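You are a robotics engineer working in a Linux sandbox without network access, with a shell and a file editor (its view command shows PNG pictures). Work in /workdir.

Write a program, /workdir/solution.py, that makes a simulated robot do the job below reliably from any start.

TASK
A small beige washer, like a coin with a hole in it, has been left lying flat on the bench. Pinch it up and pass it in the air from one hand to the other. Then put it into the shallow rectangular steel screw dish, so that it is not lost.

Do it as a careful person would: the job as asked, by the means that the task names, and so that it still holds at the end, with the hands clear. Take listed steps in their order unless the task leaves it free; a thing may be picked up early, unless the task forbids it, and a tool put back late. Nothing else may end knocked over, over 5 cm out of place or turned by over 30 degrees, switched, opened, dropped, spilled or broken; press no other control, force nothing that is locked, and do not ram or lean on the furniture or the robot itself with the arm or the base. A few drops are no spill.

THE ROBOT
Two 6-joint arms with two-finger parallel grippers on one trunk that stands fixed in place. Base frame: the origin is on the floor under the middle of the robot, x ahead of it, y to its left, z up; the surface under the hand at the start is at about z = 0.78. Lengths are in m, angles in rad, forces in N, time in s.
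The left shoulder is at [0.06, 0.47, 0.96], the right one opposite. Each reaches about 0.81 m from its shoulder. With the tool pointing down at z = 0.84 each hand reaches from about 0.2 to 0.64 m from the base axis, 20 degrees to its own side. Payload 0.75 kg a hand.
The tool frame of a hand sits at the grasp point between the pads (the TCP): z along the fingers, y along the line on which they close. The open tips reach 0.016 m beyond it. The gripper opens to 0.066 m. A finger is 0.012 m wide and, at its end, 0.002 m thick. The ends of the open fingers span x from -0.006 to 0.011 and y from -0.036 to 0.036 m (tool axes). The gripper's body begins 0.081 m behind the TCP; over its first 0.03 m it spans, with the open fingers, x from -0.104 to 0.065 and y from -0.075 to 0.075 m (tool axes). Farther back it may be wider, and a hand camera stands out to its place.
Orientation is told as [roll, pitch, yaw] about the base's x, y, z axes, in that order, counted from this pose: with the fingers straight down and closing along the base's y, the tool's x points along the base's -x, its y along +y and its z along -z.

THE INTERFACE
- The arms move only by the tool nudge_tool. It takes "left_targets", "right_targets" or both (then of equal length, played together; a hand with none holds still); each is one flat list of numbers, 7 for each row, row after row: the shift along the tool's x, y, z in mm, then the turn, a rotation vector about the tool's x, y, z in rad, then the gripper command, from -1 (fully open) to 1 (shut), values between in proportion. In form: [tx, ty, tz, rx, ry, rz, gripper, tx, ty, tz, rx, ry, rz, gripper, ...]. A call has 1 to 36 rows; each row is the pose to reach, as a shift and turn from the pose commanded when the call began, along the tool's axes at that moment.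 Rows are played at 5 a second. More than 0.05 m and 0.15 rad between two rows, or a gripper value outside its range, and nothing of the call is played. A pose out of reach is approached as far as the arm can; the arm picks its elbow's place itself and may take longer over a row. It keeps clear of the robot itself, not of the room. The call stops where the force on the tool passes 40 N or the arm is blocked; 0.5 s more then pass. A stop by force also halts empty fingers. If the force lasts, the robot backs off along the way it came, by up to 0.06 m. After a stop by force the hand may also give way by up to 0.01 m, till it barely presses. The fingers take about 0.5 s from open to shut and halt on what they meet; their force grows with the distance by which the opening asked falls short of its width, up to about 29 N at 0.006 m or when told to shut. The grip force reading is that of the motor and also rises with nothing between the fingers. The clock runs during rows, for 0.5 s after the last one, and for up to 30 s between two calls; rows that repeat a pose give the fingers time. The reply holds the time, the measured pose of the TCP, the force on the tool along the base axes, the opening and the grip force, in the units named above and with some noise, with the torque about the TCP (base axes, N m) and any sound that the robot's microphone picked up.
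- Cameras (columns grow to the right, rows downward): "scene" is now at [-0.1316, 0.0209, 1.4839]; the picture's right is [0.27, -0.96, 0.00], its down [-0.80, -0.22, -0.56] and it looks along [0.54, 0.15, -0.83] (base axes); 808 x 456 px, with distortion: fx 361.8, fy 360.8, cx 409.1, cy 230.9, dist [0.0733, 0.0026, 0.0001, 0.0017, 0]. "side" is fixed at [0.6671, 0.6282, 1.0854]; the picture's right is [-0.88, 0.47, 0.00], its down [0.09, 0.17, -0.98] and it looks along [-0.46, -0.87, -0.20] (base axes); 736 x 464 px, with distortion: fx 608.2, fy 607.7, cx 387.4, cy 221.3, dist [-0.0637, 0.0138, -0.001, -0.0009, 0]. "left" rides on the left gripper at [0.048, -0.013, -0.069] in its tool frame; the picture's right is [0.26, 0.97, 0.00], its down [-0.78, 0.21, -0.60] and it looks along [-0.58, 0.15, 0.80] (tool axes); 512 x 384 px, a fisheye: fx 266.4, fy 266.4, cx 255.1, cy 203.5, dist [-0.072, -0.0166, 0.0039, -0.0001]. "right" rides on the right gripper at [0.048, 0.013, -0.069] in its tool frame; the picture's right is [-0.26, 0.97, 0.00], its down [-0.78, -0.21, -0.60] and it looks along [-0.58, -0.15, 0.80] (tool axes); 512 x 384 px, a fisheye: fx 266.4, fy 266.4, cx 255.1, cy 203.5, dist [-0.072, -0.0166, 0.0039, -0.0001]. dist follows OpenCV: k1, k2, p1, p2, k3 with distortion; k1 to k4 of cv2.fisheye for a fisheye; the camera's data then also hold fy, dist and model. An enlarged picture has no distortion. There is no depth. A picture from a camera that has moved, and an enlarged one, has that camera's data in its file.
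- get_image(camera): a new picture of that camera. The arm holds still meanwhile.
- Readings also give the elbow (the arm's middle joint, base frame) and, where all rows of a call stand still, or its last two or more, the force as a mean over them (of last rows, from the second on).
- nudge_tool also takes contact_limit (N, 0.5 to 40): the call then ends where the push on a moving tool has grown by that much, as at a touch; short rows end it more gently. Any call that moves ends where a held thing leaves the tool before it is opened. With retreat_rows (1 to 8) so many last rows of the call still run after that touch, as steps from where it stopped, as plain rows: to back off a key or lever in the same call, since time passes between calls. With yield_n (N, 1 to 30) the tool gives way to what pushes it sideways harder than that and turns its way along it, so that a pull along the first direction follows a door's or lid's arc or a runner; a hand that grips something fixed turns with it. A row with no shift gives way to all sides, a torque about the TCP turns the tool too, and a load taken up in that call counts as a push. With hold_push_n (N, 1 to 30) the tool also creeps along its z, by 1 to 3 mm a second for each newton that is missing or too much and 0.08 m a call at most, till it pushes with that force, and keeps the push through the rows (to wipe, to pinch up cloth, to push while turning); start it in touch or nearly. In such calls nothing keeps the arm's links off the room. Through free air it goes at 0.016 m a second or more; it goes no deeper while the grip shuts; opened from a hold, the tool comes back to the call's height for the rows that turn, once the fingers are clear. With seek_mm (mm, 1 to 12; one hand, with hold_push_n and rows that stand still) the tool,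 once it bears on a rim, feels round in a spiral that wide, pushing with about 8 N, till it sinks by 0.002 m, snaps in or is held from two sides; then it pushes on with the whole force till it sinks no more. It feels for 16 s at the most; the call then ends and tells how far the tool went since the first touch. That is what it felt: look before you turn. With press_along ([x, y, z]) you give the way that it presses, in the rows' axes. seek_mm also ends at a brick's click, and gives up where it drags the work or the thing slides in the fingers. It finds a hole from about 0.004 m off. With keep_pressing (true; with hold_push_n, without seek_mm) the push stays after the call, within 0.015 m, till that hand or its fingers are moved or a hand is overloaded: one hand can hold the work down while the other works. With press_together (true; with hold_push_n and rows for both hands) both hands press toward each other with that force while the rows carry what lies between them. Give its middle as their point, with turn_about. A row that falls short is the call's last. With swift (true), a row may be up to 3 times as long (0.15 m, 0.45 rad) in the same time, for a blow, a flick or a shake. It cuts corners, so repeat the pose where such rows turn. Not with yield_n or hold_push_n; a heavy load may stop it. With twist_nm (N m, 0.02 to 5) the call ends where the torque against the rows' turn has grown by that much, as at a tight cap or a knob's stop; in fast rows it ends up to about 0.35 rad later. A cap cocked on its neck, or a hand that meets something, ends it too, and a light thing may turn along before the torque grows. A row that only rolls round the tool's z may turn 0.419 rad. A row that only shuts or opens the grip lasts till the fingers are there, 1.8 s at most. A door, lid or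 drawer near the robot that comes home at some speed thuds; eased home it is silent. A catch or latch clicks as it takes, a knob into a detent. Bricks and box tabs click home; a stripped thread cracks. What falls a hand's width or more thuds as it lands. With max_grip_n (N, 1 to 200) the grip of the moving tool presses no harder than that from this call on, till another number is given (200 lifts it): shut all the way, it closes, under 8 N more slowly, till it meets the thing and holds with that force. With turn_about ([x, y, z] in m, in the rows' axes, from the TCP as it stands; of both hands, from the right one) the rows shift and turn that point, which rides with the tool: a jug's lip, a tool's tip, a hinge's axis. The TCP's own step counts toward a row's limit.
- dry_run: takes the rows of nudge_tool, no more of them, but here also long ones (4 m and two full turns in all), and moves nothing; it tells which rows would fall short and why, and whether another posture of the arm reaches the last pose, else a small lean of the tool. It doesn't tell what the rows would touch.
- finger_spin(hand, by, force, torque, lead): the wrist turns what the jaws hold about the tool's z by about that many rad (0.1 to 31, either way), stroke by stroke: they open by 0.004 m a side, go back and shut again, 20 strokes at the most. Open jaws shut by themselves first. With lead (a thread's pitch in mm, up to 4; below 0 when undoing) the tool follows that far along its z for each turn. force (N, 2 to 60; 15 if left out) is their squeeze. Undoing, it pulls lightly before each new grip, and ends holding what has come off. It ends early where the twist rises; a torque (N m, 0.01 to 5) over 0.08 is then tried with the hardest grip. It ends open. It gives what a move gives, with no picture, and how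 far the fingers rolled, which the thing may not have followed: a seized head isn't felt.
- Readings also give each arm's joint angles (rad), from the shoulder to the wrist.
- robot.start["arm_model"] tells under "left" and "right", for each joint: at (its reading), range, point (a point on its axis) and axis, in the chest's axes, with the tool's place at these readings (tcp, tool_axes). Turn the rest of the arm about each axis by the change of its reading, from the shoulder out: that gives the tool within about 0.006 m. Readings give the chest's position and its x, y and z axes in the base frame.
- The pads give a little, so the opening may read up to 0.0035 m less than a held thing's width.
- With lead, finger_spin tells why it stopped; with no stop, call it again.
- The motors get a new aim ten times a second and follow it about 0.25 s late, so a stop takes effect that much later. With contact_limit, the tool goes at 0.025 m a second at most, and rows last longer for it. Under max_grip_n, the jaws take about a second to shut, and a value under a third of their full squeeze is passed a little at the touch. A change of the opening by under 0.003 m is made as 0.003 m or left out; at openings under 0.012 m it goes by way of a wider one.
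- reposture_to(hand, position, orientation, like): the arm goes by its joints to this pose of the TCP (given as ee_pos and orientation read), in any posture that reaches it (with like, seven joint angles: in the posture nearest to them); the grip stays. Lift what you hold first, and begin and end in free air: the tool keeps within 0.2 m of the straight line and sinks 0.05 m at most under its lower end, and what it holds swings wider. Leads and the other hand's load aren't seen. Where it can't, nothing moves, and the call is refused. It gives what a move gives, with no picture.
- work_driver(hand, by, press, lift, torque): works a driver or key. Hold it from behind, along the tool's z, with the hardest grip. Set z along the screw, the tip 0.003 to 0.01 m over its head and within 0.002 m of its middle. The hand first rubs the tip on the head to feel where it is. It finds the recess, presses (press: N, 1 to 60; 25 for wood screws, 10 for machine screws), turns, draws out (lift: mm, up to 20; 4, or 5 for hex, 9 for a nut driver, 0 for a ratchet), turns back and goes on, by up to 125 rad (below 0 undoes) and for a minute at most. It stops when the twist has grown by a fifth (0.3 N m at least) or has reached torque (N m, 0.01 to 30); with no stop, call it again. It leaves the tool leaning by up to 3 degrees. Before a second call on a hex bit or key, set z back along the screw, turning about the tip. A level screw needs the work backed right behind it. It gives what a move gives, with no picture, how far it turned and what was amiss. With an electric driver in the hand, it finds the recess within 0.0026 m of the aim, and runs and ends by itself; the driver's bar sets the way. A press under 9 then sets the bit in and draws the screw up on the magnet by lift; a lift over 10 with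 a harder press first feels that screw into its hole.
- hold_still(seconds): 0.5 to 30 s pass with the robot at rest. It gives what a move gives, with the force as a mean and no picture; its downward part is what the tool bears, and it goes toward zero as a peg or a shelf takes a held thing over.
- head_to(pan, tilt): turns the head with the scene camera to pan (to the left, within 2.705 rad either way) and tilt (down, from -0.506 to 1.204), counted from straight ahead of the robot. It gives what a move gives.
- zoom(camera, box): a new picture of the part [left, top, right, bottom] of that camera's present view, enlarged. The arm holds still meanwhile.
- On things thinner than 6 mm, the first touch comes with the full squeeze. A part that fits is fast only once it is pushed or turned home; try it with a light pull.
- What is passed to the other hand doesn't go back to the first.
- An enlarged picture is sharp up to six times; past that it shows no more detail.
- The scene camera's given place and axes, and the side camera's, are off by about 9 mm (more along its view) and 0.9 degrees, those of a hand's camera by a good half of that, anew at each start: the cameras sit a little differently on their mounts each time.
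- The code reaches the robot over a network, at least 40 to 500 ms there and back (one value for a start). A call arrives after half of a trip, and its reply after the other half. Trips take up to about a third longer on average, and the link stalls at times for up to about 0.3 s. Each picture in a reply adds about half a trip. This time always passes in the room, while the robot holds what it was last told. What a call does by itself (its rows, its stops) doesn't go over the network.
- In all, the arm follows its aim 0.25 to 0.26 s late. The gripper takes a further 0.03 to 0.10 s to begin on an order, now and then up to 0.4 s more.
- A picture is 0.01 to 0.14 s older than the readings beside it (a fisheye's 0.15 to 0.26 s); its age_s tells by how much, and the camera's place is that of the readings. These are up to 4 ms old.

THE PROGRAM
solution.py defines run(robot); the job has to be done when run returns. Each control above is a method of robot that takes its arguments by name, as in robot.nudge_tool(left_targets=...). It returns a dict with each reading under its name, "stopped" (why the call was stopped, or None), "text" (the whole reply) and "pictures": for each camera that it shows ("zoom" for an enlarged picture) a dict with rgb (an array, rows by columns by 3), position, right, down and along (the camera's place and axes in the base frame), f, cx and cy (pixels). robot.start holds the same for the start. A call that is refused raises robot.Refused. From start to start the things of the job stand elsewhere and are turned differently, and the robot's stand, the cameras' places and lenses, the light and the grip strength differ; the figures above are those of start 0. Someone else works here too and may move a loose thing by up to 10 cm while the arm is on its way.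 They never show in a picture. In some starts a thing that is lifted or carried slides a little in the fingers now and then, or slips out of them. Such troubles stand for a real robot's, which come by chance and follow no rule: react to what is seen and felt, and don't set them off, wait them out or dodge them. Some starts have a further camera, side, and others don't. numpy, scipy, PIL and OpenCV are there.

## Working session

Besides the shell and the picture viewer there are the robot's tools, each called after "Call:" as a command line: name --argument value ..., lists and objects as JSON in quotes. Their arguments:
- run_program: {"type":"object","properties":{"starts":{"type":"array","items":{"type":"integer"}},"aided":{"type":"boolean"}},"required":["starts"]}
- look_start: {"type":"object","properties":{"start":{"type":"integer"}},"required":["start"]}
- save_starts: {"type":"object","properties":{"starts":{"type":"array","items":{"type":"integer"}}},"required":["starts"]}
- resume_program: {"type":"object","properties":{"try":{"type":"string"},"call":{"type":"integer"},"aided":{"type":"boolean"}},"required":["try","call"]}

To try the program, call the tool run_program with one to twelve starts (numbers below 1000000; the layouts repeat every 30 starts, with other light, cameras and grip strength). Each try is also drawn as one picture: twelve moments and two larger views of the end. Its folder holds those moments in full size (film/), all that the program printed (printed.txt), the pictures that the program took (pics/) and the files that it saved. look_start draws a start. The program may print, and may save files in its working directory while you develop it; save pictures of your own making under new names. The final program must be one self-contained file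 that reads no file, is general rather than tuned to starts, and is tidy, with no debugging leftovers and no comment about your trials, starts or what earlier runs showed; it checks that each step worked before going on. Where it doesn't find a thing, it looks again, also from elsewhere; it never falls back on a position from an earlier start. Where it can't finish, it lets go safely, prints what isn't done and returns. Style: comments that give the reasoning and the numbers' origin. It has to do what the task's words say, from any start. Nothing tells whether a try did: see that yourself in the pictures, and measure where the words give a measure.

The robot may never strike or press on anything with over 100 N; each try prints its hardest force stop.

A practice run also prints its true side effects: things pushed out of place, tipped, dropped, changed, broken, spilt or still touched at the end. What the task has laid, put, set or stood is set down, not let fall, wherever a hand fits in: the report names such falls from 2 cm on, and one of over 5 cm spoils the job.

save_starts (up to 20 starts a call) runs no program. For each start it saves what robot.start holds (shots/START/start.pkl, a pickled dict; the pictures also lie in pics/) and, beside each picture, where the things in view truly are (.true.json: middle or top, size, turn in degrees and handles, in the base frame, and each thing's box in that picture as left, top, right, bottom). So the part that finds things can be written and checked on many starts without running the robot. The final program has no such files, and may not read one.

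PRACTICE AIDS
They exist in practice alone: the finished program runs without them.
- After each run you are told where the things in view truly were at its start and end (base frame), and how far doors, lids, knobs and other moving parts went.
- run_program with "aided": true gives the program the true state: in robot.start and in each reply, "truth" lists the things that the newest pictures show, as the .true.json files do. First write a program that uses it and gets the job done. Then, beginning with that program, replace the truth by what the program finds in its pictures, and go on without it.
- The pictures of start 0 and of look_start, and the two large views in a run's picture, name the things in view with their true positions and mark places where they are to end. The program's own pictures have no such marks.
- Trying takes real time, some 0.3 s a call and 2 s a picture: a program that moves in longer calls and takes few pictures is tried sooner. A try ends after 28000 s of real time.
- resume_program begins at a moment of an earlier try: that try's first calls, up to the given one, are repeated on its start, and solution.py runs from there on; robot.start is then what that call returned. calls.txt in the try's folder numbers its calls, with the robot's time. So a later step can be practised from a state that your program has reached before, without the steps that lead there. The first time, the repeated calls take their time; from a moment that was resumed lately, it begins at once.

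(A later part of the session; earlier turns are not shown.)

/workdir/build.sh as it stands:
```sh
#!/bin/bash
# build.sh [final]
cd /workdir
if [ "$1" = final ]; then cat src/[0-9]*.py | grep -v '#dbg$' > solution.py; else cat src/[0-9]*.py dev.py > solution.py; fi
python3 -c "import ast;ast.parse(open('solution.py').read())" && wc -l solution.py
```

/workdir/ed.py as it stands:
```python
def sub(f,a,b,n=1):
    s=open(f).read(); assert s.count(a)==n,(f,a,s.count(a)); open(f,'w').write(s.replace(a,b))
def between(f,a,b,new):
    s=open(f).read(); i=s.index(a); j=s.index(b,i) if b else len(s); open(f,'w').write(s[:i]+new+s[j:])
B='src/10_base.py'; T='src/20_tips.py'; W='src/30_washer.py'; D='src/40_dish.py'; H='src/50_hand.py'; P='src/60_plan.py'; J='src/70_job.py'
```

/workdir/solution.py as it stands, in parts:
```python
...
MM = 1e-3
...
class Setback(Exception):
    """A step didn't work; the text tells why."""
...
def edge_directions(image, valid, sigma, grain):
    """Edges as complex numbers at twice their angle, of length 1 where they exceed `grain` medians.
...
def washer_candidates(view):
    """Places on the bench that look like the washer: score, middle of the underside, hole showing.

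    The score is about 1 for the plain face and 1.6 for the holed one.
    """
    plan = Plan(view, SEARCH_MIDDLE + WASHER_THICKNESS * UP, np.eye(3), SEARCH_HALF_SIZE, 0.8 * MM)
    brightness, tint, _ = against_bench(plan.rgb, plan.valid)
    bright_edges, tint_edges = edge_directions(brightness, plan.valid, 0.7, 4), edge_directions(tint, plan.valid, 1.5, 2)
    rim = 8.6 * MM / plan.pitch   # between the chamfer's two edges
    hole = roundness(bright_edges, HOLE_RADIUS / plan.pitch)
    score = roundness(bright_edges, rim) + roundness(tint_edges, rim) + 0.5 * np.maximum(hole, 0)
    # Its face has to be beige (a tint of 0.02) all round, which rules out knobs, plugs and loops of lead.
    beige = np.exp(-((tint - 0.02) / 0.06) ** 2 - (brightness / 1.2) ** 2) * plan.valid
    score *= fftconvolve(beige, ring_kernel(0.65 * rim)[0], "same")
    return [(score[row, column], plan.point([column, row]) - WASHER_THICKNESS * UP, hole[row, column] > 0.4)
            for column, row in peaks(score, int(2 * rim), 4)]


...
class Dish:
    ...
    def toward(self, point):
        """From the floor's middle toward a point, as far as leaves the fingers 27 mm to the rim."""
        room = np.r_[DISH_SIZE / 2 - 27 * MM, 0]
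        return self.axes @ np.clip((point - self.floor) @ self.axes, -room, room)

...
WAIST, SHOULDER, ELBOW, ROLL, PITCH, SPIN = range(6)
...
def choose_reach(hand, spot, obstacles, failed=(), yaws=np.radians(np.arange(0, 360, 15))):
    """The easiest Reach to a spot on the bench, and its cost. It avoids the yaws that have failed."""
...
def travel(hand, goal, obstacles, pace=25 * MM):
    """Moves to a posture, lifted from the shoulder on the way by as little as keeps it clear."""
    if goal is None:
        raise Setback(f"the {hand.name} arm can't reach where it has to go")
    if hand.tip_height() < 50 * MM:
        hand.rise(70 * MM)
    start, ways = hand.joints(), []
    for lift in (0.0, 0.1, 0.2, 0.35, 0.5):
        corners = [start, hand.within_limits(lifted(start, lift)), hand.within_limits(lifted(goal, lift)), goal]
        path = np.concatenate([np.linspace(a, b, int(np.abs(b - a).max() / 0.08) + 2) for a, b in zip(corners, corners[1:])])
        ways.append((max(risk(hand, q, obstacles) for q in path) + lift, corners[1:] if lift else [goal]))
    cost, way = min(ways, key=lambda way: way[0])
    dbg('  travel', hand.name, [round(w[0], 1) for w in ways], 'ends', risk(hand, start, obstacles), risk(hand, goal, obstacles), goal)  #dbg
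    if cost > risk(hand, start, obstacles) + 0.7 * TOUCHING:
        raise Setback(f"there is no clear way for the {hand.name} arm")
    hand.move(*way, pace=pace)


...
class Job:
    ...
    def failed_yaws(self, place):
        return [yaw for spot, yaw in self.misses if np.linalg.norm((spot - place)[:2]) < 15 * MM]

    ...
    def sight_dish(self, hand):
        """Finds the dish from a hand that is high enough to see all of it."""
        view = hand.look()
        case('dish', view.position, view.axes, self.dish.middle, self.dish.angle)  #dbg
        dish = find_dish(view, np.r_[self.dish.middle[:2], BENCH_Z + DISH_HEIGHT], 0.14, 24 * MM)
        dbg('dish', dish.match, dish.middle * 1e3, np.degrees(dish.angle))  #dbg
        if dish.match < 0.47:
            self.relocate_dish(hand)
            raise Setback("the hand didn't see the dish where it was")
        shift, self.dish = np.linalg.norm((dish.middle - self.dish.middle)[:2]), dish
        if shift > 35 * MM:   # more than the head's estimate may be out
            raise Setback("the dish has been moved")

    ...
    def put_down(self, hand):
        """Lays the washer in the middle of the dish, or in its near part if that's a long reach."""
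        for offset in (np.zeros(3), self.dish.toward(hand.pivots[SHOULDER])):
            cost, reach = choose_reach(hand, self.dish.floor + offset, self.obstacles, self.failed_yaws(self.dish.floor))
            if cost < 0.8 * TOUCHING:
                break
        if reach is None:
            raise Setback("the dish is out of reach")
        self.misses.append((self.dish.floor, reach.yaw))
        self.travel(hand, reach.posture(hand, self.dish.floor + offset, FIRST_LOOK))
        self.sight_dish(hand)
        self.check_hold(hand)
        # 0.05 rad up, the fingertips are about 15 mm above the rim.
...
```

```bash
cd /workdir && python3 - <<'E'
from ed import *
sub(J,'''        if shift > 35 * MM:   # more than the head's estimate may be out
            raise Setback("the dish has been moved")''','''        if shift > 35 * MM:   # so far off, the way to it has to be chosen anew
            raise Setback("the dish isn't where it was last seen")''')
E
./build.sh final
grep -n -i -E 'dbg|DEBUG|case\(|truth|open\(|pickle|trial|start [0-9]|run [0-9]' solution.py
python3 -m pyflakes solution.py 2>&1 | head
awk 'length>120{print FILENAME": "FNR": "length}' solution.py
python3 - <<'E'
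import ast,re
src=open('/workdir/solution.py').read()
t=ast.parse(src)
names=set()
for n in ast.walk(t):
    if isinstance(n,(ast.FunctionDef,ast.ClassDef)): names.add(n.name)
    if isinstance(n,ast.Assign):
        for tg in n.targets:
            for m in ast.walk(tg):
                if isinstance(m,ast.Name): names.add(m.id)
                if isinstance(m,ast.Attribute): names.add(m.attr)
    if isinstance(n,(ast.Import,ast.ImportFrom)):
        for a in n.names: names.add(a.asname or a.name)
for nm in sorted(names):
    if len(re.findall(r'\b'+re.escape(nm)+r'\b',src))<2: print('once:',nm)
E
head -20 solution.py; ls src
```

```text
1471 solution.py
python3.13: No module named pyflakes
solution.py: 296: 121
solution.py: 946: 125
solution.py: 1374: 121
from contextlib import suppress
from itertools import chain, product

import cv2
import numpy as np
from scipy import ndimage
from scipy.optimize import least_squares
from scipy.signal import fftconvolve
from scipy.spatial.distance import cdist
from scipy.spatial.transform import Rotation

MM = 1e-3
UP = np.array([0.0, 0.0, 1.0])
SIDE = {"left": 1.0, "right": -1.0}

# ---- The robot (task sheet; finger outline measured in enlarged pictures) ----
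BENCH_Z = 0.78
FULL_OPENING = 66 * MM
FINGERS_DOWN = np.diag([-1.0, 1.0, -1.0])   # the tool's axes at roll = pitch = yaw = 0
TIP = np.array([2.5, 0.0, 16.0]) * MM       # midway between the fingers' ends, tool axes
10_base.py
20_tips.py
30_washer.py
40_dish.py
50_hand.py
60_plan.py
70_job.py
```

```bash
cd /workdir && cat > src/00_doc.py <<'E'
"""Pinches the washer off the bench, passes it to the other hand in the air and lays it in the dish.

The fingertips are millimetres and degrees from where they are read, and the washer is 18 mm
across, so the readings alone won't do. The head only tells roughly where things are. Each
hand's camera is then located against its own fingertips, and every last approach (to the
washer, to the other hand, to the dish) is steered by what that camera sees.

Lengths are in m, angles in rad, and places in the base frame unless said otherwise.
"""
E
python3 - <<'E'
from ed import *
sub(W,'''    bright_edges, tint_edges = edge_directions(brightness, plan.valid, 0.7, 4), edge_directions(tint, plan.valid, 1.5, 2)
''','''    bright_edges = edge_directions(brightness, plan.valid, 0.7, 4)
    tint_edges = edge_directions(tint, plan.valid, 1.5, 2)
''')
sub(P,'''        path = np.concatenate([np.linspace(a, b, int(np.abs(b - a).max() / 0.08) + 2) for a, b in zip(corners, corners[1:])])
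''','''        path = np.concatenate([np.linspace(a, b, int(np.abs(b - a).max() / 0.08) + 2)
                               for a, b in zip(corners, corners[1:])])
''')
sub(J,'''        for offset in (np.zeros(3), self.dish.toward(hand.pivots[SHOULDER])):
            cost, reach = choose_reach(hand, self.dish.floor + offset, self.obstacles, self.failed_yaws(self.dish.floor))
''','''        failed = self.failed_yaws(self.dish.floor)
        for offset in (np.zeros(3), self.dish.toward(hand.pivots[SHOULDER])):
            cost, reach = choose_reach(hand, self.dish.floor + offset, self.obstacles, failed)
''')
E
./build.sh final; awk 'length>120{print FILENAME": "FNR": "length}' solution.py; grep -n '#' solution.py | grep -v -- '# ---' | wc -l; cp solution.py final_v7.py; cat brief.sh
```

```text
1483 solution.py
106
#!/bin/bash
# brief.sh RUNPREFIX : one or two lines per start
for d in runs/$1*; do echo "== $d"; python3 - "$d" <<'P'
import sys,re
out=[];last=None
for l in open(sys.argv[1]+'/dbg.txt'):
    l=re.sub(r'(\.\d)\d+',r'\1',l.replace('array','')) if not re.search('lifted|taken|dish|survey',l) else l
    l=re.sub(r'\s+',' ',l).strip()
    m=re.match(r'\[(\d+)\] (.*)',l)
    if not m: out.append(l[:150]); continue
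    n,t=m.groups()
    if t.startswith('landed'): out.append(n+':L'+re.search(r'\[.*\]',t)[0]+t.split('lean')[1])
    elif t.startswith('meeting miss'): out.append(n+':M'+t[13:])
    elif t.startswith('meeting'): pass
    elif t.startswith('held'):
        v=re.findall(r'\[([^\]]*)\]',t)
        if not v: out.append(n+':heldNone')
        elif max(abs(float(x)) for x in v[2].split(','))>1.6: out.append(n+':SLID['+v[2]+']')
    elif t.startswith('dish2'): out.append('d%.2f'%float(t.split()[1]))
    elif t.startswith('dish '): out.append('D%.2f'%float(t.split()[1]))
    elif t.startswith('down at'): out.append('down%.0f'%float(t.split()[-1]))
    elif t.startswith('survey'): out.append(n+':S'+'/'.join('%.2f'%float(x) for x in re.findall(r'\((\d\.\d+),',t)[:2])+' '+'%.2f'%float(re.search(r'\)\] (\S+)',t)[1]))
    elif re.match('SETBACK|STOP|retake|SHORT',t): out.append(n+':'+t[:70])
print(' '.join(out))
P
done
```

Call:
run_program --starts '[100,101,102,103,104,105,106,107,108,109,110,111]' --aided false

```text
start 100: the program ran to its end; ended at 165 s after 84 calls; force stops 0; side effects: none; picture: runs/030_start100/film.png
truly, at the start (base frame, m): washer middle [0.464, 0.06, 0.781], turned 10.0 degrees; screw dish top [0.54, 0.05, 0.783], turned -90.0 degrees; fan rotor middle [0.447, -0.21, 0.885], turned to -0.0 degrees (shut 0.0, open 360.0); fume fan middle [0.45, -0.21, 0.867], turned -90.0 degrees; fume fan switch middle [0.409, -0.165, 0.802], turned to -12.0 degrees (shut -12.0, open 12.0); scorched fuse middle [0.371, -0.08, 0.783], turned -60.0 degrees; fume fan plug middle [0.49, -0.353, 0.88], turned 180.0 degrees; battery middle [0.35, -0.012, 0.787], turned 5.0 degrees; fume fan cord middle [0.479, -0.32, 0.802]; bench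 power supply switch middle [0.614, -0.174, 0.814], turned to -12.0 degrees (shut -12.0, open 12.0); battery middle [0.35, 0.062, 0.787], turned -10.0 degrees; black test lead middle [0.399, 0.239, 0.789]; screw dish middle [0.54, 0.05, 0.787], turned -90.0 degrees; bench power supply middle [0.672, -0.21, 0.835], turned -90.0 degrees; red test lead middle [0.367, 0.369, 0.793]; soldering iron cord middle [0.673, -0.031, 0.785]
truly, at the end (base frame, m): washer middle [0.546, 0.049, 0.785], turned 81.0 degrees; screw dish top [0.541, 0.051, 0.783], turned -90.0 degrees; fan rotor middle [0.447, -0.21, 0.885], turned to -0.0 degrees (shut 0.0, open 360.0); fume fan plug middle [0.49, -0.353, 0.88], turned 180.0 degrees; black meter plug middle [0.388, 0.408, 0.812], turned -84.0 degrees; fume fan middle [0.45, -0.21, 0.867], turned -90.0 degrees; red test lead middle [0.367, 0.369, 0.793]; red meter plug middle [0.401, 0.409, 0.812], turned -84.0 degrees; black test lead middle [0.399, 0.239, 0.789]; fume fan switch middle [0.409, -0.165, 0.802], turned to -12.0 degrees (shut -12.0, open 12.0); fume fan cord middle [0.479, -0.32, 0.802]; multimeter dial middle [0.431, 0.438, 0.81], turned to 0.0 degrees (shut 0.0, open 324.0); multimeter middle [0.436, 0.439, 0.794], turned -84.0 degrees; red test probe middle [0.441, 0.485, 0.81], turned -91.0 degrees; scorched fuse middle [0.371, -0.08, 0.783], turned -60.0 degrees; battery middle [0.35, 0.062, 0.787], turned -10.0 degrees
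truly, parts that move: fan rotor turns from 0 (shut) to 360 (open) degrees: -0 at the start, -0 to -0 on the way, -0 at the end; fume fan switch turns from -12 (shut) to 12 (open) degrees: -12 at the start, -12 to -12 on the way, -12 at the end; bench power supply switch turns from -12 (shut) to 12 (open) degrees: -12 at the start, -12 to -12 on the way, -12 at the end; multimeter dial turns from 0 (shut) to 324 (open) degrees: 0 at the start, 0 to 0 on the way, 0 at the end; voltage dial turns from 0 (shut) to 270 (open) degrees: 0 at the start, 0 to 0 on the way, 0 at the end; soldering station switch turns from -12 (shut) to 12 (open) degrees: -12 at the start, -12 to -12 on the way, -12 at the end
Done: the washer was passed from hand to hand and lies in the dish.

start 101: the program ran to its end; ended at 141 s after 75 calls; force stops 0; side effects: none; picture: runs/030_start101/film.png
truly, at the start (base frame, m): washer middle [0.318, 0.064, 0.781], turned 134.0 degrees; screw dish top [0.44, 0.0, 0.783], turned -90.0 degrees; fan rotor middle [0.347, -0.26, 0.885], turned to -0.0 degrees (shut 0.0, open 360.0); fume fan middle [0.35, -0.26, 0.867], turned -90.0 degrees; fume fan switch middle [0.309, -0.215, 0.802], turned to -12.0 degrees (shut -12.0, open 12.0); bench power supply switch middle [0.514, -0.224, 0.814], turned to -12.0 degrees (shut -12.0, open 12.0); scorched fuse middle [0.271, -0.13, 0.783], turned -60.0 degrees; voltage dial middle [0.506, -0.278, 0.813], turned to 0.0 degrees (shut 0.0, open 270.0); screw dish middle [0.44, 0.0, 0.787], turned -90.0 degrees; battery middle [0.25, -0.062, 0.787], turned 5.0 degrees; bench power supply middle [0.572, -0.26, 0.835], turned -90.0 degrees; fume fan plug middle [0.39, -0.403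, 0.88], turned 180.0 degrees; soldering iron cord middle [0.573, -0.081, 0.785]; black test lead middle [0.299, 0.189, 0.789]; battery middle [0.25, 0.012, 0.787], turned -10.0 degrees; fume fan cord middle [0.379, -0.37, 0.802]
truly, at the end (base frame, m): washer middle [0.445, 0.006, 0.785], turned -61.0 degrees; screw dish top [0.44, 0.0, 0.783], turned -90.0 degrees; fan rotor middle [0.347, -0.26, 0.885], turned to -0.0 degrees (shut 0.0, open 360.0); fume fan plug middle [0.39, -0.403, 0.88], turned 180.0 degrees; fume fan middle [0.35, -0.26, 0.867], turned -90.0 degrees; black meter plug middle [0.288, 0.358, 0.812], turned -84.0 degrees; red meter plug middle [0.301, 0.359, 0.812], turned -84.0 degrees; red test lead middle [0.267, 0.319, 0.793]; multimeter dial middle [0.331, 0.388, 0.81], turned to 0.0 degrees (shut 0.0, open 324.0); fume fan switch middle [0.309, -0.215, 0.802], turned to -12.0 degrees (shut -12.0, open 12.0); red test probe middle [0.341, 0.435, 0.81], turned -91.0 degrees; multimeter middle [0.336, 0.389, 0.794], turned -84.0 degrees; black test lead middle [0.299, 0.189, 0.789]; fume fan cord middle [0.379, -0.37, 0.802]; fork terminal middle [0.41, 0.292, 0.785], turned -90.0 degrees; scorched fuse middle [0.271, -0.13, 0.783], turned -60.0 degrees
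truly, parts that move: fan rotor turns from 0 (shut) to 360 (open) degrees: -0 at the start, -0 to -0 on the way, -0 at the end; fume fan switch turns from -12 (shut) to 12 (open) degrees: -12 at the start, -12 to -12 on the way, -12 at the end; bench power supply switch turns from -12 (shut) to 12 (open) degrees: -12 at the start, -12 to -12 on the way, -12 at the end; voltage dial turns from 0 (shut) to 270 (open) degrees: 0 at the start, 0 to 0 on the way, 0 at the end; multimeter dial turns from 0 (shut) to 324 (open) degrees: 0 at the start, 0 to 0 on the way, 0 at the end; soldering station switch turns from -12 (shut) to 12 (open) degrees: -12 at the start, -12 to -12 on the way, -12 at the end
Done: the washer was passed from hand to hand and lies in the dish.

start 102: the program ran to its end; ended at 204 s after 98 calls; force stops 0; side effects: none; picture: runs/030_start102/film.png
truly, at the start (base frame, m): washer middle [0.31, -0.192, 0.781], turned 170.0 degrees; screw dish top [0.44, -0.05, 0.783], turned -90.0 degrees; fan rotor middle [0.347, -0.31, 0.885], turned to -0.0 degrees (shut 0.0, open 360.0); fume fan plug middle [0.39, -0.453, 0.88], turned -180.0 degrees; fume fan middle [0.35, -0.31, 0.867], turned -90.0 degrees; voltage dial middle [0.506, -0.328, 0.813], turned to 0.0 degrees (shut 0.0, open 270.0); bench power supply switch middle [0.514, -0.274, 0.814], turned to -12.0 degrees (shut -12.0, open 12.0); fume fan cord middle [0.379, -0.42, 0.802]; black test lead middle [0.299, 0.139, 0.789]; bench power supply middle [0.572, -0.31, 0.835], turned -90.0 degrees; battery middle [0.25, -0.038, 0.787], turned -10.0 degrees; screw dish middle [0.44, -0.05, 0.787], turned -90.0 degrees; fume fan switch middle [0.309, -0.265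, 0.802], turned to -12.0 degrees (shut -12.0, open 12.0); bench power supply plug middle [0.62, -0.453, 0.88], turned -180.0 degrees; battery middle [0.25, -0.112, 0.787], turned 5.0 degrees; black test probe middle [0.461, 0.21, 0.785], turned -148.0 degrees
truly, at the end (base frame, m): washer middle [0.44, -0.043, 0.785], turned -1.0 degrees; screw dish top [0.44, -0.049, 0.783], turned -90.0 degrees; fan rotor middle [0.347, -0.31, 0.885], turned to -0.0 degrees (shut 0.0, open 360.0); fume fan middle [0.35, -0.31, 0.867], turned -90.0 degrees; black meter plug middle [0.288, 0.308, 0.812], turned -84.0 degrees; red meter plug middle [0.301, 0.309, 0.812], turned -84.0 degrees; fume fan plug middle [0.39, -0.453, 0.88], turned -180.0 degrees; fume fan switch middle [0.309, -0.265, 0.802], turned to -12.0 degrees (shut -12.0, open 12.0); multimeter dial middle [0.331, 0.338, 0.81], turned to 0.0 degrees (shut 0.0, open 324.0); red test lead middle [0.267, 0.269, 0.793]; red test probe middle [0.341, 0.385, 0.81], turned -91.0 degrees; multimeter middle [0.336, 0.339, 0.794], turned -84.0 degrees; scorched fuse middle [0.271, -0.18, 0.783], turned -60.0 degrees; fume fan cord middle [0.379, -0.42, 0.802]; black test lead middle [0.299, 0.139, 0.789]; fork terminal middle [0.41, 0.242, 0.785], turned -90.0 degrees
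truly, parts that move: fan rotor turns from 0 (shut) to 360 (open) degrees: -0 at the start, -0 to -0 on the way, -0 at the end; voltage dial turns from 0 (shut) to 270 (open) degrees: 0 at the start, 0 to 0 on the way, 0 at the end; bench power supply switch turns from -12 (shut) to 12 (open) degrees: -12 at the start, -12 to -12 on the way, -12 at the end; fume fan switch turns from -12 (shut) to 12 (open) degrees: -12 at the start, -12 to -12 on the way, -12 at the end; multimeter dial turns from 0 (shut) to 324 (open) degrees: 0 at the start, 0 to 0 on the way, 0 at the end; soldering station switch turns from -12 (shut) to 12 (open) degrees: -12 at the start, -12 to -12 on the way, -12 at the end
Setback: the right arm didn't finish its move (stopped in row 16 (right hand): the held thing left the tool; the commanded pose is now the measured one).
Done: the washer was passed from hand to hand and lies in the dish.

start 103: the program ran to its end; ended at 205 s after 101 calls; force stops 0; side effects: none; picture: runs/030_start103/film.png
truly, at the start (base frame, m): washer middle [0.347, -0.089, 0.781], turned -65.0 degrees; screw dish top [0.44, 0.05, 0.783], turned -90.0 degrees; fan rotor middle [0.347, -0.21, 0.885], turned to -0.0 degrees (shut 0.0, open 360.0); screw dish middle [0.44, 0.05, 0.787], turned -90.0 degrees; black test lead middle [0.299, 0.239, 0.789]; fume fan middle [0.35, -0.21, 0.867], turned -90.0 degrees; battery middle [0.25, 0.062, 0.787], turned -10.0 degrees; pliers middle [0.557, 0.185, 0.788], turned -98.0 degrees; black test probe middle [0.461, 0.31, 0.785], turned -148.0 degrees; fume fan plug middle [0.39, -0.353, 0.88], turned 180.0 degrees; fume fan switch middle [0.309, -0.165, 0.802], turned to -12.0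 degrees (shut -12.0, open 12.0); fork terminal middle [0.41, 0.342, 0.785], turned -90.0 degrees; battery middle [0.25, -0.012, 0.787], turned 5.0 degrees; scorched fuse middle [0.271, -0.08, 0.783], turned -60.0 degrees; fume fan cord middle [0.379, -0.32, 0.802]; red test lead middle [0.267, 0.369, 0.793]
truly, at the end (base frame, m): washer middle [0.438, 0.045, 0.785], turned 73.0 degrees; screw dish top [0.44, 0.05, 0.783], turned -90.0 degrees; fan rotor middle [0.347, -0.21, 0.885], turned to -0.0 degrees (shut 0.0, open 360.0); fume fan plug middle [0.39, -0.353, 0.88], turned 180.0 degrees; fume fan middle [0.35, -0.21, 0.867], turned -90.0 degrees; black meter plug middle [0.288, 0.408, 0.812], turned -84.0 degrees; red meter plug middle [0.301, 0.409, 0.812], turned -84.0 degrees; red test lead middle [0.267, 0.369, 0.793]; black test lead middle [0.299, 0.239, 0.789]; multimeter dial middle [0.331, 0.438, 0.81], turned to 0.0 degrees (shut 0.0, open 324.0); fume fan cord middle [0.379, -0.32, 0.802]; fume fan switch middle [0.309, -0.165, 0.802], turned to -12.0 degrees (shut -12.0, open 12.0); multimeter middle [0.336, 0.439, 0.794], turned -84.0 degrees; red test probe middle [0.341, 0.485, 0.81], turned -91.0 degrees; fork terminal middle [0.41, 0.342, 0.785], turned -90.0 degrees; black test probe middle [0.461, 0.31, 0.785], turned -148.0 degrees
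truly, parts that move: fan rotor turns from 0 (shut) to 360 (open) degrees: -0 at the start, -0 to -0 on the way, -0 at the end; fume fan switch turns from -12 (shut) to 12 (open) degrees: -12 at the start, -12 to -12 on the way, -12 at the end; voltage dial turns from 0 (shut) to 270 (open) degrees: 0 at the start, 0 to 0 on the way, 0 at the end; bench power supply switch turns from -12 (shut) to 12 (open) degrees: -12 at the start, -12 to -12 on the way, -12 at the end; multimeter dial turns from 0 (shut) to 324 (open) degrees: 0 at the start, 0 to 0 on the way, 0 at the end; soldering station switch turns from -12 (shut) to 12 (open) degrees: -12 at the start, -12 to -12 on the way, -12 at the end
Setback: the left arm didn't finish its move (stopped in row 7 (left hand): the held thing left the tool; the commanded pose is now the measured one).
Done: the washer was passed from hand to hand and lies in the dish.

start 104: the program ran to its end; ended at 244 s after 131 calls; force stops 0; side effects: none; picture: runs/030_start104/film.png
truly, at the start (base frame, m): washer middle [0.315, 0.032, 0.781], turned -45.0 degrees; screw dish top [0.44, 0.05, 0.783], turned -90.0 degrees; fan rotor middle [0.347, -0.21, 0.885], turned to -0.0 degrees (shut 0.0, open 360.0); black test lead middle [0.299, 0.239, 0.789]; fume fan middle [0.35, -0.21, 0.867], turned -90.0 degrees; fume fan switch middle [0.309, -0.165, 0.802], turned to -12.0 degrees (shut -12.0, open 12.0); scorched fuse middle [0.271, -0.08, 0.783], turned -60.0 degrees; black test probe middle [0.461, 0.31, 0.785], turned -148.0 degrees; battery middle [0.25, -0.012, 0.787], turned 5.0 degrees; screw dish middle [0.44, 0.05, 0.787], turned -90.0 degrees; fork terminal middle [0.41, 0.342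, 0.785], turned -90.0 degrees; pliers middle [0.557, 0.185, 0.788], turned -98.0 degrees; battery middle [0.25, 0.062, 0.787], turned -10.0 degrees; red test lead middle [0.267, 0.369, 0.793]; red meter plug middle [0.301, 0.409, 0.812], turned -84.0 degrees; black meter plug middle [0.288, 0.408, 0.812], turned -84.0 degrees
truly, at the end (base frame, m): washer middle [0.45, 0.054, 0.785], turned 62.0 degrees; screw dish top [0.442, 0.052, 0.783], turned -90.0 degrees; fan rotor middle [0.347, -0.21, 0.885], turned to -0.0 degrees (shut 0.0, open 360.0); fume fan plug middle [0.39, -0.353, 0.88], turned 180.0 degrees; fume fan middle [0.35, -0.21, 0.867], turned -90.0 degrees; black meter plug middle [0.288, 0.408, 0.812], turned -84.0 degrees; red meter plug middle [0.301, 0.409, 0.812], turned -84.0 degrees; red test lead middle [0.267, 0.369, 0.793]; black test lead middle [0.299, 0.239, 0.789]; fume fan cord middle [0.379, -0.32, 0.802]; multimeter dial middle [0.331, 0.438, 0.81], turned to 0.0 degrees (shut 0.0, open 324.0); fume fan switch middle [0.309, -0.165, 0.802], turned to -12.0 degrees (shut -12.0, open 12.0); multimeter middle [0.336, 0.439, 0.794], turned -84.0 degrees; red test probe middle [0.341, 0.485, 0.81], turned -91.0 degrees; fork terminal middle [0.41, 0.342, 0.785], turned -90.0 degrees; black test probe middle [0.461, 0.31, 0.785], turned -148.0 degrees
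truly, parts that move: fan rotor turns from 0 (shut) to 360 (open) degrees: -0 at the start, -0 to -0 on the way, -0 at the end; fume fan switch turns from -12 (shut) to 12 (open) degrees: -12 at the start, -12 to -12 on the way, -12 at the end; multimeter dial turns from 0 (shut) to 324 (open) degrees: 0 at the start, 0 to 0 on the way, 0 at the end; bench power supply switch turns from -12 (shut) to 12 (open) degrees: -12 at the start, -12 to -12 on the way, -12 at the end; voltage dial turns from 0 (shut) to 270 (open) degrees: 0 at the start, 0 to 0 on the way, 0 at the end; soldering station switch turns from -12 (shut) to 12 (open) degrees: -12 at the start, -12 to -12 on the way, -12 at the end
Setback: the washer is no longer where it was.
Setback: the right arm didn't finish its move (stopped in row 36 (right hand): the held thing left the tool; the commanded pose is now the measured one).
Done: the washer was passed from hand to hand and lies in the dish.

start 105: the program ran to its end; ended at 149 s after 75 calls; force stops 0; side effects: none; picture: runs/030_start105/film.png
truly, at the start (base frame, m): washer middle [0.318, -0.05, 0.781], turned 161.0 degrees; screw dish top [0.44, -0.05, 0.783], turned -90.0 degrees; fan rotor middle [0.347, -0.31, 0.885], turned to -0.0 degrees (shut 0.0, open 360.0); black test lead middle [0.299, 0.139, 0.789]; fume fan middle [0.35, -0.31, 0.867], turned -90.0 degrees; fume fan switch middle [0.309, -0.265, 0.802], turned to -12.0 degrees (shut -12.0, open 12.0); red test lead middle [0.267, 0.269, 0.793]; red meter plug middle [0.301, 0.309, 0.812], turned -84.0 degrees; black meter plug middle [0.288, 0.308, 0.812], turned -84.0 degrees; black test probe middle [0.461, 0.21, 0.785], turned -148.0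 degrees; fork terminal middle [0.41, 0.242, 0.785], turned -90.0 degrees; fume fan plug middle [0.39, -0.453, 0.88], turned 180.0 degrees; battery middle [0.25, -0.038, 0.787], turned -10.0 degrees; multimeter dial middle [0.331, 0.338, 0.81], turned to 0.0 degrees (shut 0.0, open 324.0); bench power supply switch middle [0.514, -0.274, 0.814], turned to -12.0 degrees (shut -12.0, open 12.0); scorched fuse middle [0.271, -0.18, 0.783], turned -60.0 degrees
truly, at the end (base frame, m): washer middle [0.432, -0.041, 0.785], turned 79.0 degrees; screw dish top [0.439, -0.048, 0.783], turned -90.0 degrees; fan rotor middle [0.347, -0.31, 0.885], turned to -0.0 degrees (shut 0.0, open 360.0); fume fan middle [0.35, -0.31, 0.867], turned -90.0 degrees; black meter plug middle [0.288, 0.308, 0.812], turned -84.0 degrees; fume fan plug middle [0.39, -0.453, 0.88], turned 180.0 degrees; red meter plug middle [0.301, 0.309, 0.812], turned -84.0 degrees; fume fan switch middle [0.309, -0.265, 0.802], turned to -12.0 degrees (shut -12.0, open 12.0); multimeter dial middle [0.331, 0.338, 0.81], turned to 0.0 degrees (shut 0.0, open 324.0); red test lead middle [0.267, 0.269, 0.793]; red test probe middle [0.341, 0.385, 0.81], turned -91.0 degrees; multimeter middle [0.336, 0.339, 0.794], turned -84.0 degrees; scorched fuse middle [0.271, -0.18, 0.783], turned -60.0 degrees; fume fan cord middle [0.379, -0.42, 0.802]; black test lead middle [0.299, 0.139, 0.789]; fork terminal middle [0.41, 0.242, 0.785], turned -90.0 degrees
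truly, parts that move: fan rotor turns from 0 (shut) to 360 (open) degrees: -0 at the start, -0 to -0 on the way, -0 at the end; fume fan switch turns from -12 (shut) to 12 (open) degrees: -12 at the start, -12 to -12 on the way, -12 at the end; multimeter dial turns from 0 (shut) to 324 (open) degrees: 0 at the start, 0 to 0 on the way, 0 at the end; bench power supply switch turns from -12 (shut) to 12 (open) degrees: -12 at the start, -12 to -12 on the way, -12 at the end; voltage dial turns from 0 (shut) to 270 (open) degrees: 0 at the start, 0 to 0 on the way, 0 at the end; soldering station switch turns from -12 (shut) to 12 (open) degrees: -12 at the start, -12 to -12 on the way, -12 at the end
Done: the washer was passed from hand to hand and lies in the dish.

start 106: the program ran to its end; ended at 431 s after 203 calls; force stops 0; side effects: none; picture: runs/030_start106/film.png
truly, at the start (base frame, m): washer middle [0.341, 0.112, 0.781], turned 100.0 degrees; screw dish top [0.49, 0.05, 0.783], turned -90.0 degrees; fan rotor middle [0.397, -0.21, 0.885], turned to -0.0 degrees (shut 0.0, open 360.0); fume fan middle [0.4, -0.21, 0.867], turned -90.0 degrees; fume fan switch middle [0.359, -0.165, 0.802], turned to -12.0 degrees (shut -12.0, open 12.0); scorched fuse middle [0.321, -0.08, 0.783], turned -60.0 degrees; battery middle [0.3, -0.012, 0.787], turned 5.0 degrees; black test lead middle [0.349, 0.239, 0.789]; battery middle [0.3, 0.062, 0.787], turned -10.0 degrees; black meter plug middle [0.338, 0.408, 0.812], turned -84.0 degrees; red test lead middle [0.317, 0.369, 0.793]; red meter plug middle [0.351, 0.409, 0.812], turned -84.0 degrees; fork terminal middle [0.46, 0.342, 0.785], turned -90.0 degrees; fume fan plug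 middle [0.44, -0.353, 0.88], turned -180.0 degrees; black test probe middle [0.511, 0.31, 0.785], turned -148.0 degrees; screw dish middle [0.49, 0.05, 0.787], turned -90.0 degrees
truly, at the end (base frame, m): washer middle [-0.179, -0.145, 0.055], turned -3.0 degrees; screw dish top [0.498, 0.042, 0.783], turned -89.0 degrees; fan rotor middle [0.397, -0.21, 0.885], turned to -0.0 degrees (shut 0.0, open 360.0); fume fan plug middle [0.44, -0.353, 0.88], turned -180.0 degrees; black meter plug middle [0.338, 0.408, 0.812], turned -84.0 degrees; fume fan middle [0.4, -0.21, 0.867], turned -90.0 degrees; red meter plug middle [0.351, 0.409, 0.812], turned -84.0 degrees; red test lead middle [0.317, 0.369, 0.793]; black test lead middle [0.349, 0.239, 0.789]; multimeter dial middle [0.381, 0.438, 0.81], turned to 0.0 degrees (shut 0.0, open 324.0); fume fan switch middle [0.359, -0.165, 0.802], turned to -12.0 degrees (shut -12.0, open 12.0); fume fan cord middle [0.429, -0.32, 0.802]; multimeter middle [0.386, 0.439, 0.794], turned -84.0 degrees; red test probe middle [0.391, 0.485, 0.81], turned -91.0 degrees; fork terminal middle [0.46, 0.342, 0.785], turned -90.0 degrees; scorched fuse middle [0.321, -0.08, 0.783], turned -60.0 degrees
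truly, parts that move: fan rotor turns from 0 (shut) to 360 (open) degrees: -0 at the start, -0 to -0 on the way, -0 at the end; fume fan switch turns from -12 (shut) to 12 (open) degrees: -12 at the start, -12 to -12 on the way, -12 at the end; bench power supply switch turns from -12 (shut) to 12 (open) degrees: -12 at the start, -12 to -12 on the way, -12 at the end; voltage dial turns from 0 (shut) to 270 (open) degrees: 0 at the start, 0 to 0 on the way, 0 at the end; multimeter dial turns from 0 (shut) to 324 (open) degrees: 0 at the start, 0 to 0 on the way, 0 at the end; soldering station switch turns from -12 (shut) to 12 (open) degrees: -12 at the start, -12 to -12 on the way, -12 at the end; temperature dial turns from 0 (shut) to 270 (open) degrees: 0 at the start, 0 to 0 on the way, 0 at the end; lighter lever slides from 0 (shut) to 3 (open) mm: -0 at the start, -0 to -0 on the way, -0 at the end
Setback: the right arm didn't finish its move (stopped in row 2 (right hand): the held thing left the tool; the commanded pose is now the measured one).
Setback: the right arm didn't finish its move (stopped in row 1 (right hand): the held thing left the tool; the commanded pose is now the measured one).
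Setback: no hand can get at the washer.
Setback: the washer stood on its rim, and has been pushed over.
Setback: no hand can get at the washer.
Setback: no hand can get at the washer.
Setback: the right arm didn't finish its move (stopped in row 10 (right hand): the held thing left the tool; the commanded pose is now the measured one).
Setback: no hand can get at the washer.
Setback: the washer isn't seen standing on its rim.
Setback: no hand can get at the washer.
Not done: the washer was passed, but isn't known to lie in the dish.

start 107: the program ran to its end; ended at 149 s after 78 calls; force stops 0; side effects: none; picture: runs/030_start107/film.png
truly, at the start (base frame, m): washer middle [0.372, -0.128, 0.781], turned 76.0 degrees; screw dish top [0.49, 0.0, 0.783], turned -90.0 degrees; fan rotor middle [0.397, -0.26, 0.885], turned to -0.0 degrees (shut 0.0, open 360.0); fume fan middle [0.4, -0.26, 0.867], turned -90.0 degrees; fume fan switch middle [0.359, -0.215, 0.802], turned to -12.0 degrees (shut -12.0, open 12.0); scorched fuse middle [0.321, -0.13, 0.783], turned -60.0 degrees; fume fan plug middle [0.44, -0.403, 0.88], turned -180.0 degrees; black test lead middle [0.349, 0.189, 0.789]; battery middle [0.3, 0.012, 0.787], turned -10.0 degrees; battery middle [0.3, -0.062, 0.787], turned 5.0 degrees; bench power supply switch middle [0.564, -0.224, 0.814], turned to -12.0 degrees (shut -12.0, open 12.0); fume fan cord middle [0.429, -0.37, 0.802]; voltage dial middle [0.556, -0.278, 0.813], turned to 0.0 degrees (shut 0.0, open 270.0); screw dish middle [0.49, 0.0, 0.787], turned -90.0 degrees; bench power supply middle [0.622, -0.26, 0.835], turned -90.0 degrees; red test lead middle [0.317, 0.319, 0.793]
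truly, at the end (base frame, m): washer middle [0.49, -0.015, 0.785], turned 28.0 degrees; screw dish top [0.489, -0.002, 0.783], turned -90.0 degrees; fan rotor middle [0.397, -0.26, 0.885], turned to -0.0 degrees (shut 0.0, open 360.0); black meter plug middle [0.338, 0.358, 0.812], turned -84.0 degrees; red meter plug middle [0.351, 0.359, 0.812], turned -84.0 degrees; fume fan plug middle [0.44, -0.403, 0.88], turned -180.0 degrees; fume fan middle [0.4, -0.26, 0.867], turned -90.0 degrees; red test lead middle [0.317, 0.319, 0.793]; multimeter dial middle [0.381, 0.388, 0.81], turned to 0.0 degrees (shut 0.0, open 324.0); fume fan switch middle [0.359, -0.215, 0.802], turned to -12.0 degrees (shut -12.0, open 12.0); red test probe middle [0.391, 0.435, 0.81], turned -91.0 degrees; multimeter middle [0.386, 0.389, 0.794], turned -84.0 degrees; black test lead middle [0.349, 0.189, 0.789]; fume fan cord middle [0.429, -0.37, 0.802]; fork terminal middle [0.46, 0.292, 0.785], turned -90.0 degrees; scorched fuse middle [0.321, -0.13, 0.783], turned -60.0 degrees
truly, parts that move: fan rotor turns from 0 (shut) to 360 (open) degrees: -0 at the start, -0 to -0 on the way, -0 at the end; fume fan switch turns from -12 (shut) to 12 (open) degrees: -12 at the start, -12 to -12 on the way, -12 at the end; bench power supply switch turns from -12 (shut) to 12 (open) degrees: -12 at the start, -12 to -12 on the way, -12 at the end; voltage dial turns from 0 (shut) to 270 (open) degrees: 0 at the start, 0 to 0 on the way, 0 at the end; multimeter dial turns from 0 (shut) to 324 (open) degrees: 0 at the start, 0 to 0 on the way, 0 at the end; soldering station switch turns from -12 (shut) to 12 (open) degrees: -12 at the start, -12 to -12 on the way, -12 at the end
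Done: the washer was passed from hand to hand and lies in the dish.

start 108: the program ran to its end; ended at 128 s after 75 calls; force stops 0; side effects: none; picture: runs/030_start108/film.png
truly, at the start (base frame, m): washer middle [0.46, 0.079, 0.781], turned 90.0 degrees; screw dish top [0.49, -0.05, 0.783], turned -90.0 degrees; battery middle [0.3, -0.112, 0.787], turned 5.0 degrees; fan rotor middle [0.397, -0.31, 0.885], turned to -0.0 degrees (shut 0.0, open 360.0); scorched fuse middle [0.321, -0.18, 0.783], turned -60.0 degrees; battery middle [0.3, -0.038, 0.787], turned -10.0 degrees; fume fan switch middle [0.359, -0.265, 0.802], turned to -12.0 degrees (shut -12.0, open 12.0); fume fan middle [0.4, -0.31, 0.867], turned -90.0 degrees; black test lead middle [0.349, 0.139, 0.789]; screw dish middle [0.49, -0.05, 0.787], turned -90.0 degrees; red test lead middle [0.317, 0.269, 0.793]; black meter plug middle [0.338, 0.308, 0.812], turned -84.0 degrees; red meter plug middle [0.351, 0.309, 0.812], turned -84.0 degrees; fork terminal middle [0.46, 0.242, 0.785], turned -90.0 degrees; multimeter dial middle [0.381, 0.338, 0.81], turned to 0.0 degrees (shut 0.0, open 324.0); black test probe middle [0.511, 0.21, 0.785], turned -148.0 degrees
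truly, at the end (base frame, m): washer middle [0.489, -0.048, 0.785], turned -15.0 degrees; screw dish top [0.49, -0.05, 0.783], turned -90.0 degrees; fan rotor middle [0.397, -0.31, 0.885], turned to -0.0 degrees (shut 0.0, open 360.0); black meter plug middle [0.338, 0.308, 0.812], turned -84.0 degrees; red meter plug middle [0.351, 0.309, 0.812], turned -84.0 degrees; fume fan middle [0.4, -0.31, 0.867], turned -90.0 degrees; red test lead middle [0.317, 0.269, 0.793]; fume fan switch middle [0.359, -0.265, 0.802], turned to -12.0 degrees (shut -12.0, open 12.0); multimeter dial middle [0.381, 0.338, 0.81], turned to 0.0 degrees (shut 0.0, open 324.0); fume fan plug middle [0.44, -0.453, 0.88], turned -180.0 degrees; red test probe middle [0.391, 0.385, 0.81], turned -91.0 degrees; multimeter middle [0.386, 0.339, 0.794], turned -84.0 degrees; scorched fuse middle [0.321, -0.18, 0.783], turned -60.0 degrees; black test lead middle [0.349, 0.139, 0.789]; battery middle [0.3, -0.112, 0.787], turned 5.0 degrees; fume fan cord middle [0.429, -0.42, 0.802]
truly, parts that move: fan rotor turns from 0 (shut) to 360 (open) degrees: -0 at the start, -0 to -0 on the way, -0 at the end; fume fan switch turns from -12 (shut) to 12 (open) degrees: -12 at the start, -12 to -12 on the way, -12 at the end; multimeter dial turns from 0 (shut) to 324 (open) degrees: 0 at the start, 0 to 0 on the way, 0 at the end; bench power supply switch turns from -12 (shut) to 12 (open) degrees: -12 at the start, -12 to -12 on the way, -12 at the end; soldering station switch turns from -12 (shut) to 12 (open) degrees: -12 at the start, -12 to -12 on the way, -12 at the end
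Done: the washer was passed from hand to hand and lies in the dish.

start 109: the program ran to its end; ended at 190 s after 89 calls; force stops 0; side effects: none; picture: runs/030_start109/film.png
truly, at the start (base frame, m): washer middle [0.363, -0.135, 0.781], turned -179.0 degrees; screw dish top [0.49, 0.0, 0.783], turned -90.0 degrees; battery middle [0.3, 0.012, 0.787], turned -10.0 degrees; black test lead middle [0.349, 0.189, 0.789]; battery middle [0.3, -0.062, 0.787], turned 5.0 degrees; fan rotor middle [0.397, -0.26, 0.885], turned to -0.0 degrees (shut 0.0, open 360.0); screw dish middle [0.49, 0.0, 0.787], turned -90.0 degrees; scorched fuse middle [0.321, -0.13, 0.783], turned -60.0 degrees; fume fan middle [0.4, -0.26, 0.867], turned -90.0 degrees; red test lead middle [0.317, 0.319, 0.793]; black test probe middle [0.511, 0.26, 0.785], turned -148.0 degrees; fume fan switch middle [0.359, -0.215, 0.802], turned to -12.0 degrees (shut -12.0, open 12.0); fork terminal middle [0.46, 0.292, 0.785], turned -90.0 degrees; black meter plug middle [0.338, 0.358, 0.812], turned -84.0 degrees; red meter plug middle [0.351, 0.359, 0.812], turned -84.0 degrees; pliers middle [0.607, 0.135, 0.788], turned -98.0 degrees
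truly, at the end (base frame, m): washer middle [0.494, -0.007, 0.785], turned 4.0 degrees; screw dish top [0.49, 0.0, 0.783], turned -90.0 degrees; fan rotor middle [0.397, -0.26, 0.885], turned to -0.0 degrees (shut 0.0, open 360.0); fume fan middle [0.4, -0.26, 0.867], turned -90.0 degrees; fume fan plug middle [0.44, -0.403, 0.88], turned 180.0 degrees; black meter plug middle [0.338, 0.358, 0.812], turned -84.0 degrees; red meter plug middle [0.351, 0.359, 0.812], turned -84.0 degrees; red test lead middle [0.317, 0.319, 0.793]; fume fan switch middle [0.359, -0.215, 0.802], turned to -12.0 degrees (shut -12.0, open 12.0); multimeter dial middle [0.381, 0.388, 0.81], turned to 0.0 degrees (shut 0.0, open 324.0); black test lead middle [0.349, 0.189, 0.789]; red test probe middle [0.391, 0.435, 0.81], turned -91.0 degrees; multimeter middle [0.386, 0.389, 0.794], turned -84.0 degrees; fume fan cord middle [0.429, -0.37, 0.802]; scorched fuse middle [0.321, -0.13, 0.783], turned -60.0 degrees; fork terminal middle [0.46, 0.292, 0.785], turned -90.0 degrees
truly, parts that move: fan rotor turns from 0 (shut) to 360 (open) degrees: -0 at the start, -0 to -0 on the way, -0 at the end; fume fan switch turns from -12 (shut) to 12 (open) degrees: -12 at the start, -12 to -12 on the way, -12 at the end; multimeter dial turns from 0 (shut) to 324 (open) degrees: 0 at the start, 0 to 0 on the way, 0 at the end; bench power supply switch turns from -12 (shut) to 12 (open) degrees: -12 at the start, -12 to -12 on the way, -12 at the end; voltage dial turns from 0 (shut) to 270 (open) degrees: 0 at the start, 0 to 0 on the way, 0 at the end; soldering station switch turns from -12 (shut) to 12 (open) degrees: -12 at the start, -12 to -12 on the way, -12 at the end
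Setback: the washer is no longer where it was.
Done: the washer was passed from hand to hand and lies in the dish.

start 110: the program ran to its end; ended at 157 s after 76 calls; force stops 0; side effects: none; picture: runs/030_start110/film.png
truly, at the start (base frame, m): washer middle [0.412, 0.038, 0.781], turned -53.0 degrees; screw dish top [0.49, 0.0, 0.783], turned -90.0 degrees; black test lead middle [0.349, 0.189, 0.789]; battery middle [0.3, -0.062, 0.787], turned 5.0 degrees; fan rotor middle [0.397, -0.26, 0.885], turned to -0.0 degrees (shut 0.0, open 360.0); scorched fuse middle [0.321, -0.13, 0.783], turned -60.0 degrees; battery middle [0.3, 0.012, 0.787], turned -10.0 degrees; red test lead middle [0.317, 0.319, 0.793]; black meter plug middle [0.338, 0.358, 0.812], turned -84.0 degrees; fume fan switch middle [0.359, -0.215, 0.802], turned to -12.0 degrees (shut -12.0, open 12.0); red meter plug middle [0.351, 0.359, 0.812], turned -84.0 degrees; fume fan middle [0.4, -0.26, 0.867], turned -90.0 degrees; fork terminal middle [0.46, 0.292, 0.785], turned -90.0 degrees; black test probe middle [0.511, 0.26, 0.785], turned -148.0 degrees; multimeter dial middle [0.381, 0.388, 0.81], turned to 0.0 degrees (shut 0.0, open 324.0); screw dish middle [0.49, 0.0, 0.787], turned -90.0 degrees
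truly, at the end (base frame, m): washer middle [0.496, 0.006, 0.785], turned 150.0 degrees; screw dish top [0.491, -0.001, 0.783], turned -90.0 degrees; fan rotor middle [0.397, -0.26, 0.885], turned to -0.0 degrees (shut 0.0, open 360.0); black meter plug middle [0.338, 0.358, 0.812], turned -84.0 degrees; red meter plug middle [0.351, 0.359, 0.812], turned -84.0 degrees; fume fan middle [0.4, -0.26, 0.867], turned -90.0 degrees; fume fan plug middle [0.44, -0.403, 0.88], turned 180.0 degrees; red test lead middle [0.317, 0.319, 0.793]; multimeter dial middle [0.381, 0.388, 0.81], turned to 0.0 degrees (shut 0.0, open 324.0); fume fan switch middle [0.359, -0.215, 0.802], turned to -12.0 degrees (shut -12.0, open 12.0); red test probe middle [0.391, 0.435, 0.81], turned -91.0 degrees; multimeter middle [0.386, 0.389, 0.794], turned -84.0 degrees; black test lead middle [0.349, 0.189, 0.789]; fume fan cord middle [0.429, -0.37, 0.802]; scorched fuse middle [0.321, -0.13, 0.783], turned -60.0 degrees; fork terminal middle [0.46, 0.292, 0.785], turned -90.0 degrees
truly, parts that move: fan rotor turns from 0 (shut) to 360 (open) degrees: -0 at the start, -0 to -0 on the way, -0 at the end; fume fan switch turns from -12 (shut) to 12 (open) degrees: -12 at the start, -12 to -12 on the way, -12 at the end; multimeter dial turns from 0 (shut) to 324 (open) degrees: 0 at the start, 0 to 0 on the way, 0 at the end; bench power supply switch turns from -12 (shut) to 12 (open) degrees: -12 at the start, -12 to -12 on the way, -12 at the end; voltage dial turns from 0 (shut) to 270 (open) degrees: 0 at the start, 0 to 0 on the way, 0 at the end; soldering station switch turns from -12 (shut) to 12 (open) degrees: -12 at the start, -12 to -12 on the way, -12 at the end
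Done: the washer was passed from hand to hand and lies in the dish.

start 111: the program ran to its end; ended at 180 s after 88 calls; force stops 0; side effects: none; picture: runs/030_start111/film.png
truly, at the start (base frame, m): washer middle [0.382, 0.078, 0.781], turned 97.0 degrees; screw dish top [0.49, 0.0, 0.783], turned -90.0 degrees; fan rotor middle [0.397, -0.26, 0.885], turned to -0.0 degrees (shut 0.0, open 360.0); scorched fuse middle [0.321, -0.13, 0.783], turned -60.0 degrees; fume fan switch middle [0.359, -0.215, 0.802], turned to -12.0 degrees (shut -12.0, open 12.0); fume fan middle [0.4, -0.26, 0.867], turned -90.0 degrees; battery middle [0.3, -0.062, 0.787], turned 5.0 degrees; battery middle [0.3, 0.012, 0.787], turned -10.0 degrees; screw dish middle [0.49, 0.0, 0.787], turned -90.0 degrees; bench power supply switch middle [0.564, -0.224, 0.814], turned to -12.0 degrees (shut -12.0, open 12.0); fume fan plug middle [0.44, -0.403, 0.88], turned -180.0 degrees; black test lead middle [0.349, 0.189, 0.789]; fume fan cord middle [0.429, -0.37, 0.802]; black meter plug middle [0.338, 0.358, 0.812], turned -84.0 degrees; red test lead middle [0.317, 0.319, 0.793]; red meter plug middle [0.351, 0.359, 0.812], turned -84.0 degrees
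truly, at the end (base frame, m): washer middle [0.49, 0.012, 0.785], turned -36.0 degrees; screw dish top [0.489, 0.001, 0.783], turned -90.0 degrees; fan rotor middle [0.397, -0.26, 0.885], turned to -0.0 degrees (shut 0.0, open 360.0); fume fan plug middle [0.44, -0.403, 0.88], turned -180.0 degrees; fume fan middle [0.4, -0.26, 0.867], turned -90.0 degrees; black meter plug middle [0.338, 0.358, 0.812], turned -84.0 degrees; red meter plug middle [0.351, 0.359, 0.812], turned -84.0 degrees; red test lead middle [0.317, 0.319, 0.793]; fume fan switch middle [0.359, -0.215, 0.802], turned to -12.0 degrees (shut -12.0, open 12.0); multimeter dial middle [0.381, 0.388, 0.81], turned to 0.0 degrees (shut 0.0, open 324.0); red test probe middle [0.391, 0.435, 0.81], turned -91.0 degrees; multimeter middle [0.386, 0.389, 0.794], turned -84.0 degrees; black test lead middle [0.349, 0.189, 0.789]; fume fan cord middle [0.429, -0.37, 0.802]; scorched fuse middle [0.321, -0.13, 0.783], turned -60.0 degrees; fork terminal middle [0.46, 0.292, 0.785], turned -90.0 degrees
truly, parts that move: fan rotor turns from 0 (shut) to 360 (open) degrees: -0 at the start, -0 to -0 on the way, -0 at the end; fume fan switch turns from -12 (shut) to 12 (open) degrees: -12 at the start, -12 to -12 on the way, -12 at the end; bench power supply switch turns from -12 (shut) to 12 (open) degrees: -12 at the start, -12 to -12 on the way, -12 at the end; multimeter dial turns from 0 (shut) to 324 (open) degrees: 0 at the start, 0 to 0 on the way, 0 at the end; soldering station switch turns from -12 (shut) to 12 (open) degrees: -12 at the start, -12 to -12 on the way, -12 at the end
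Done: the washer was passed from hand to hand and lies in the dish.
```

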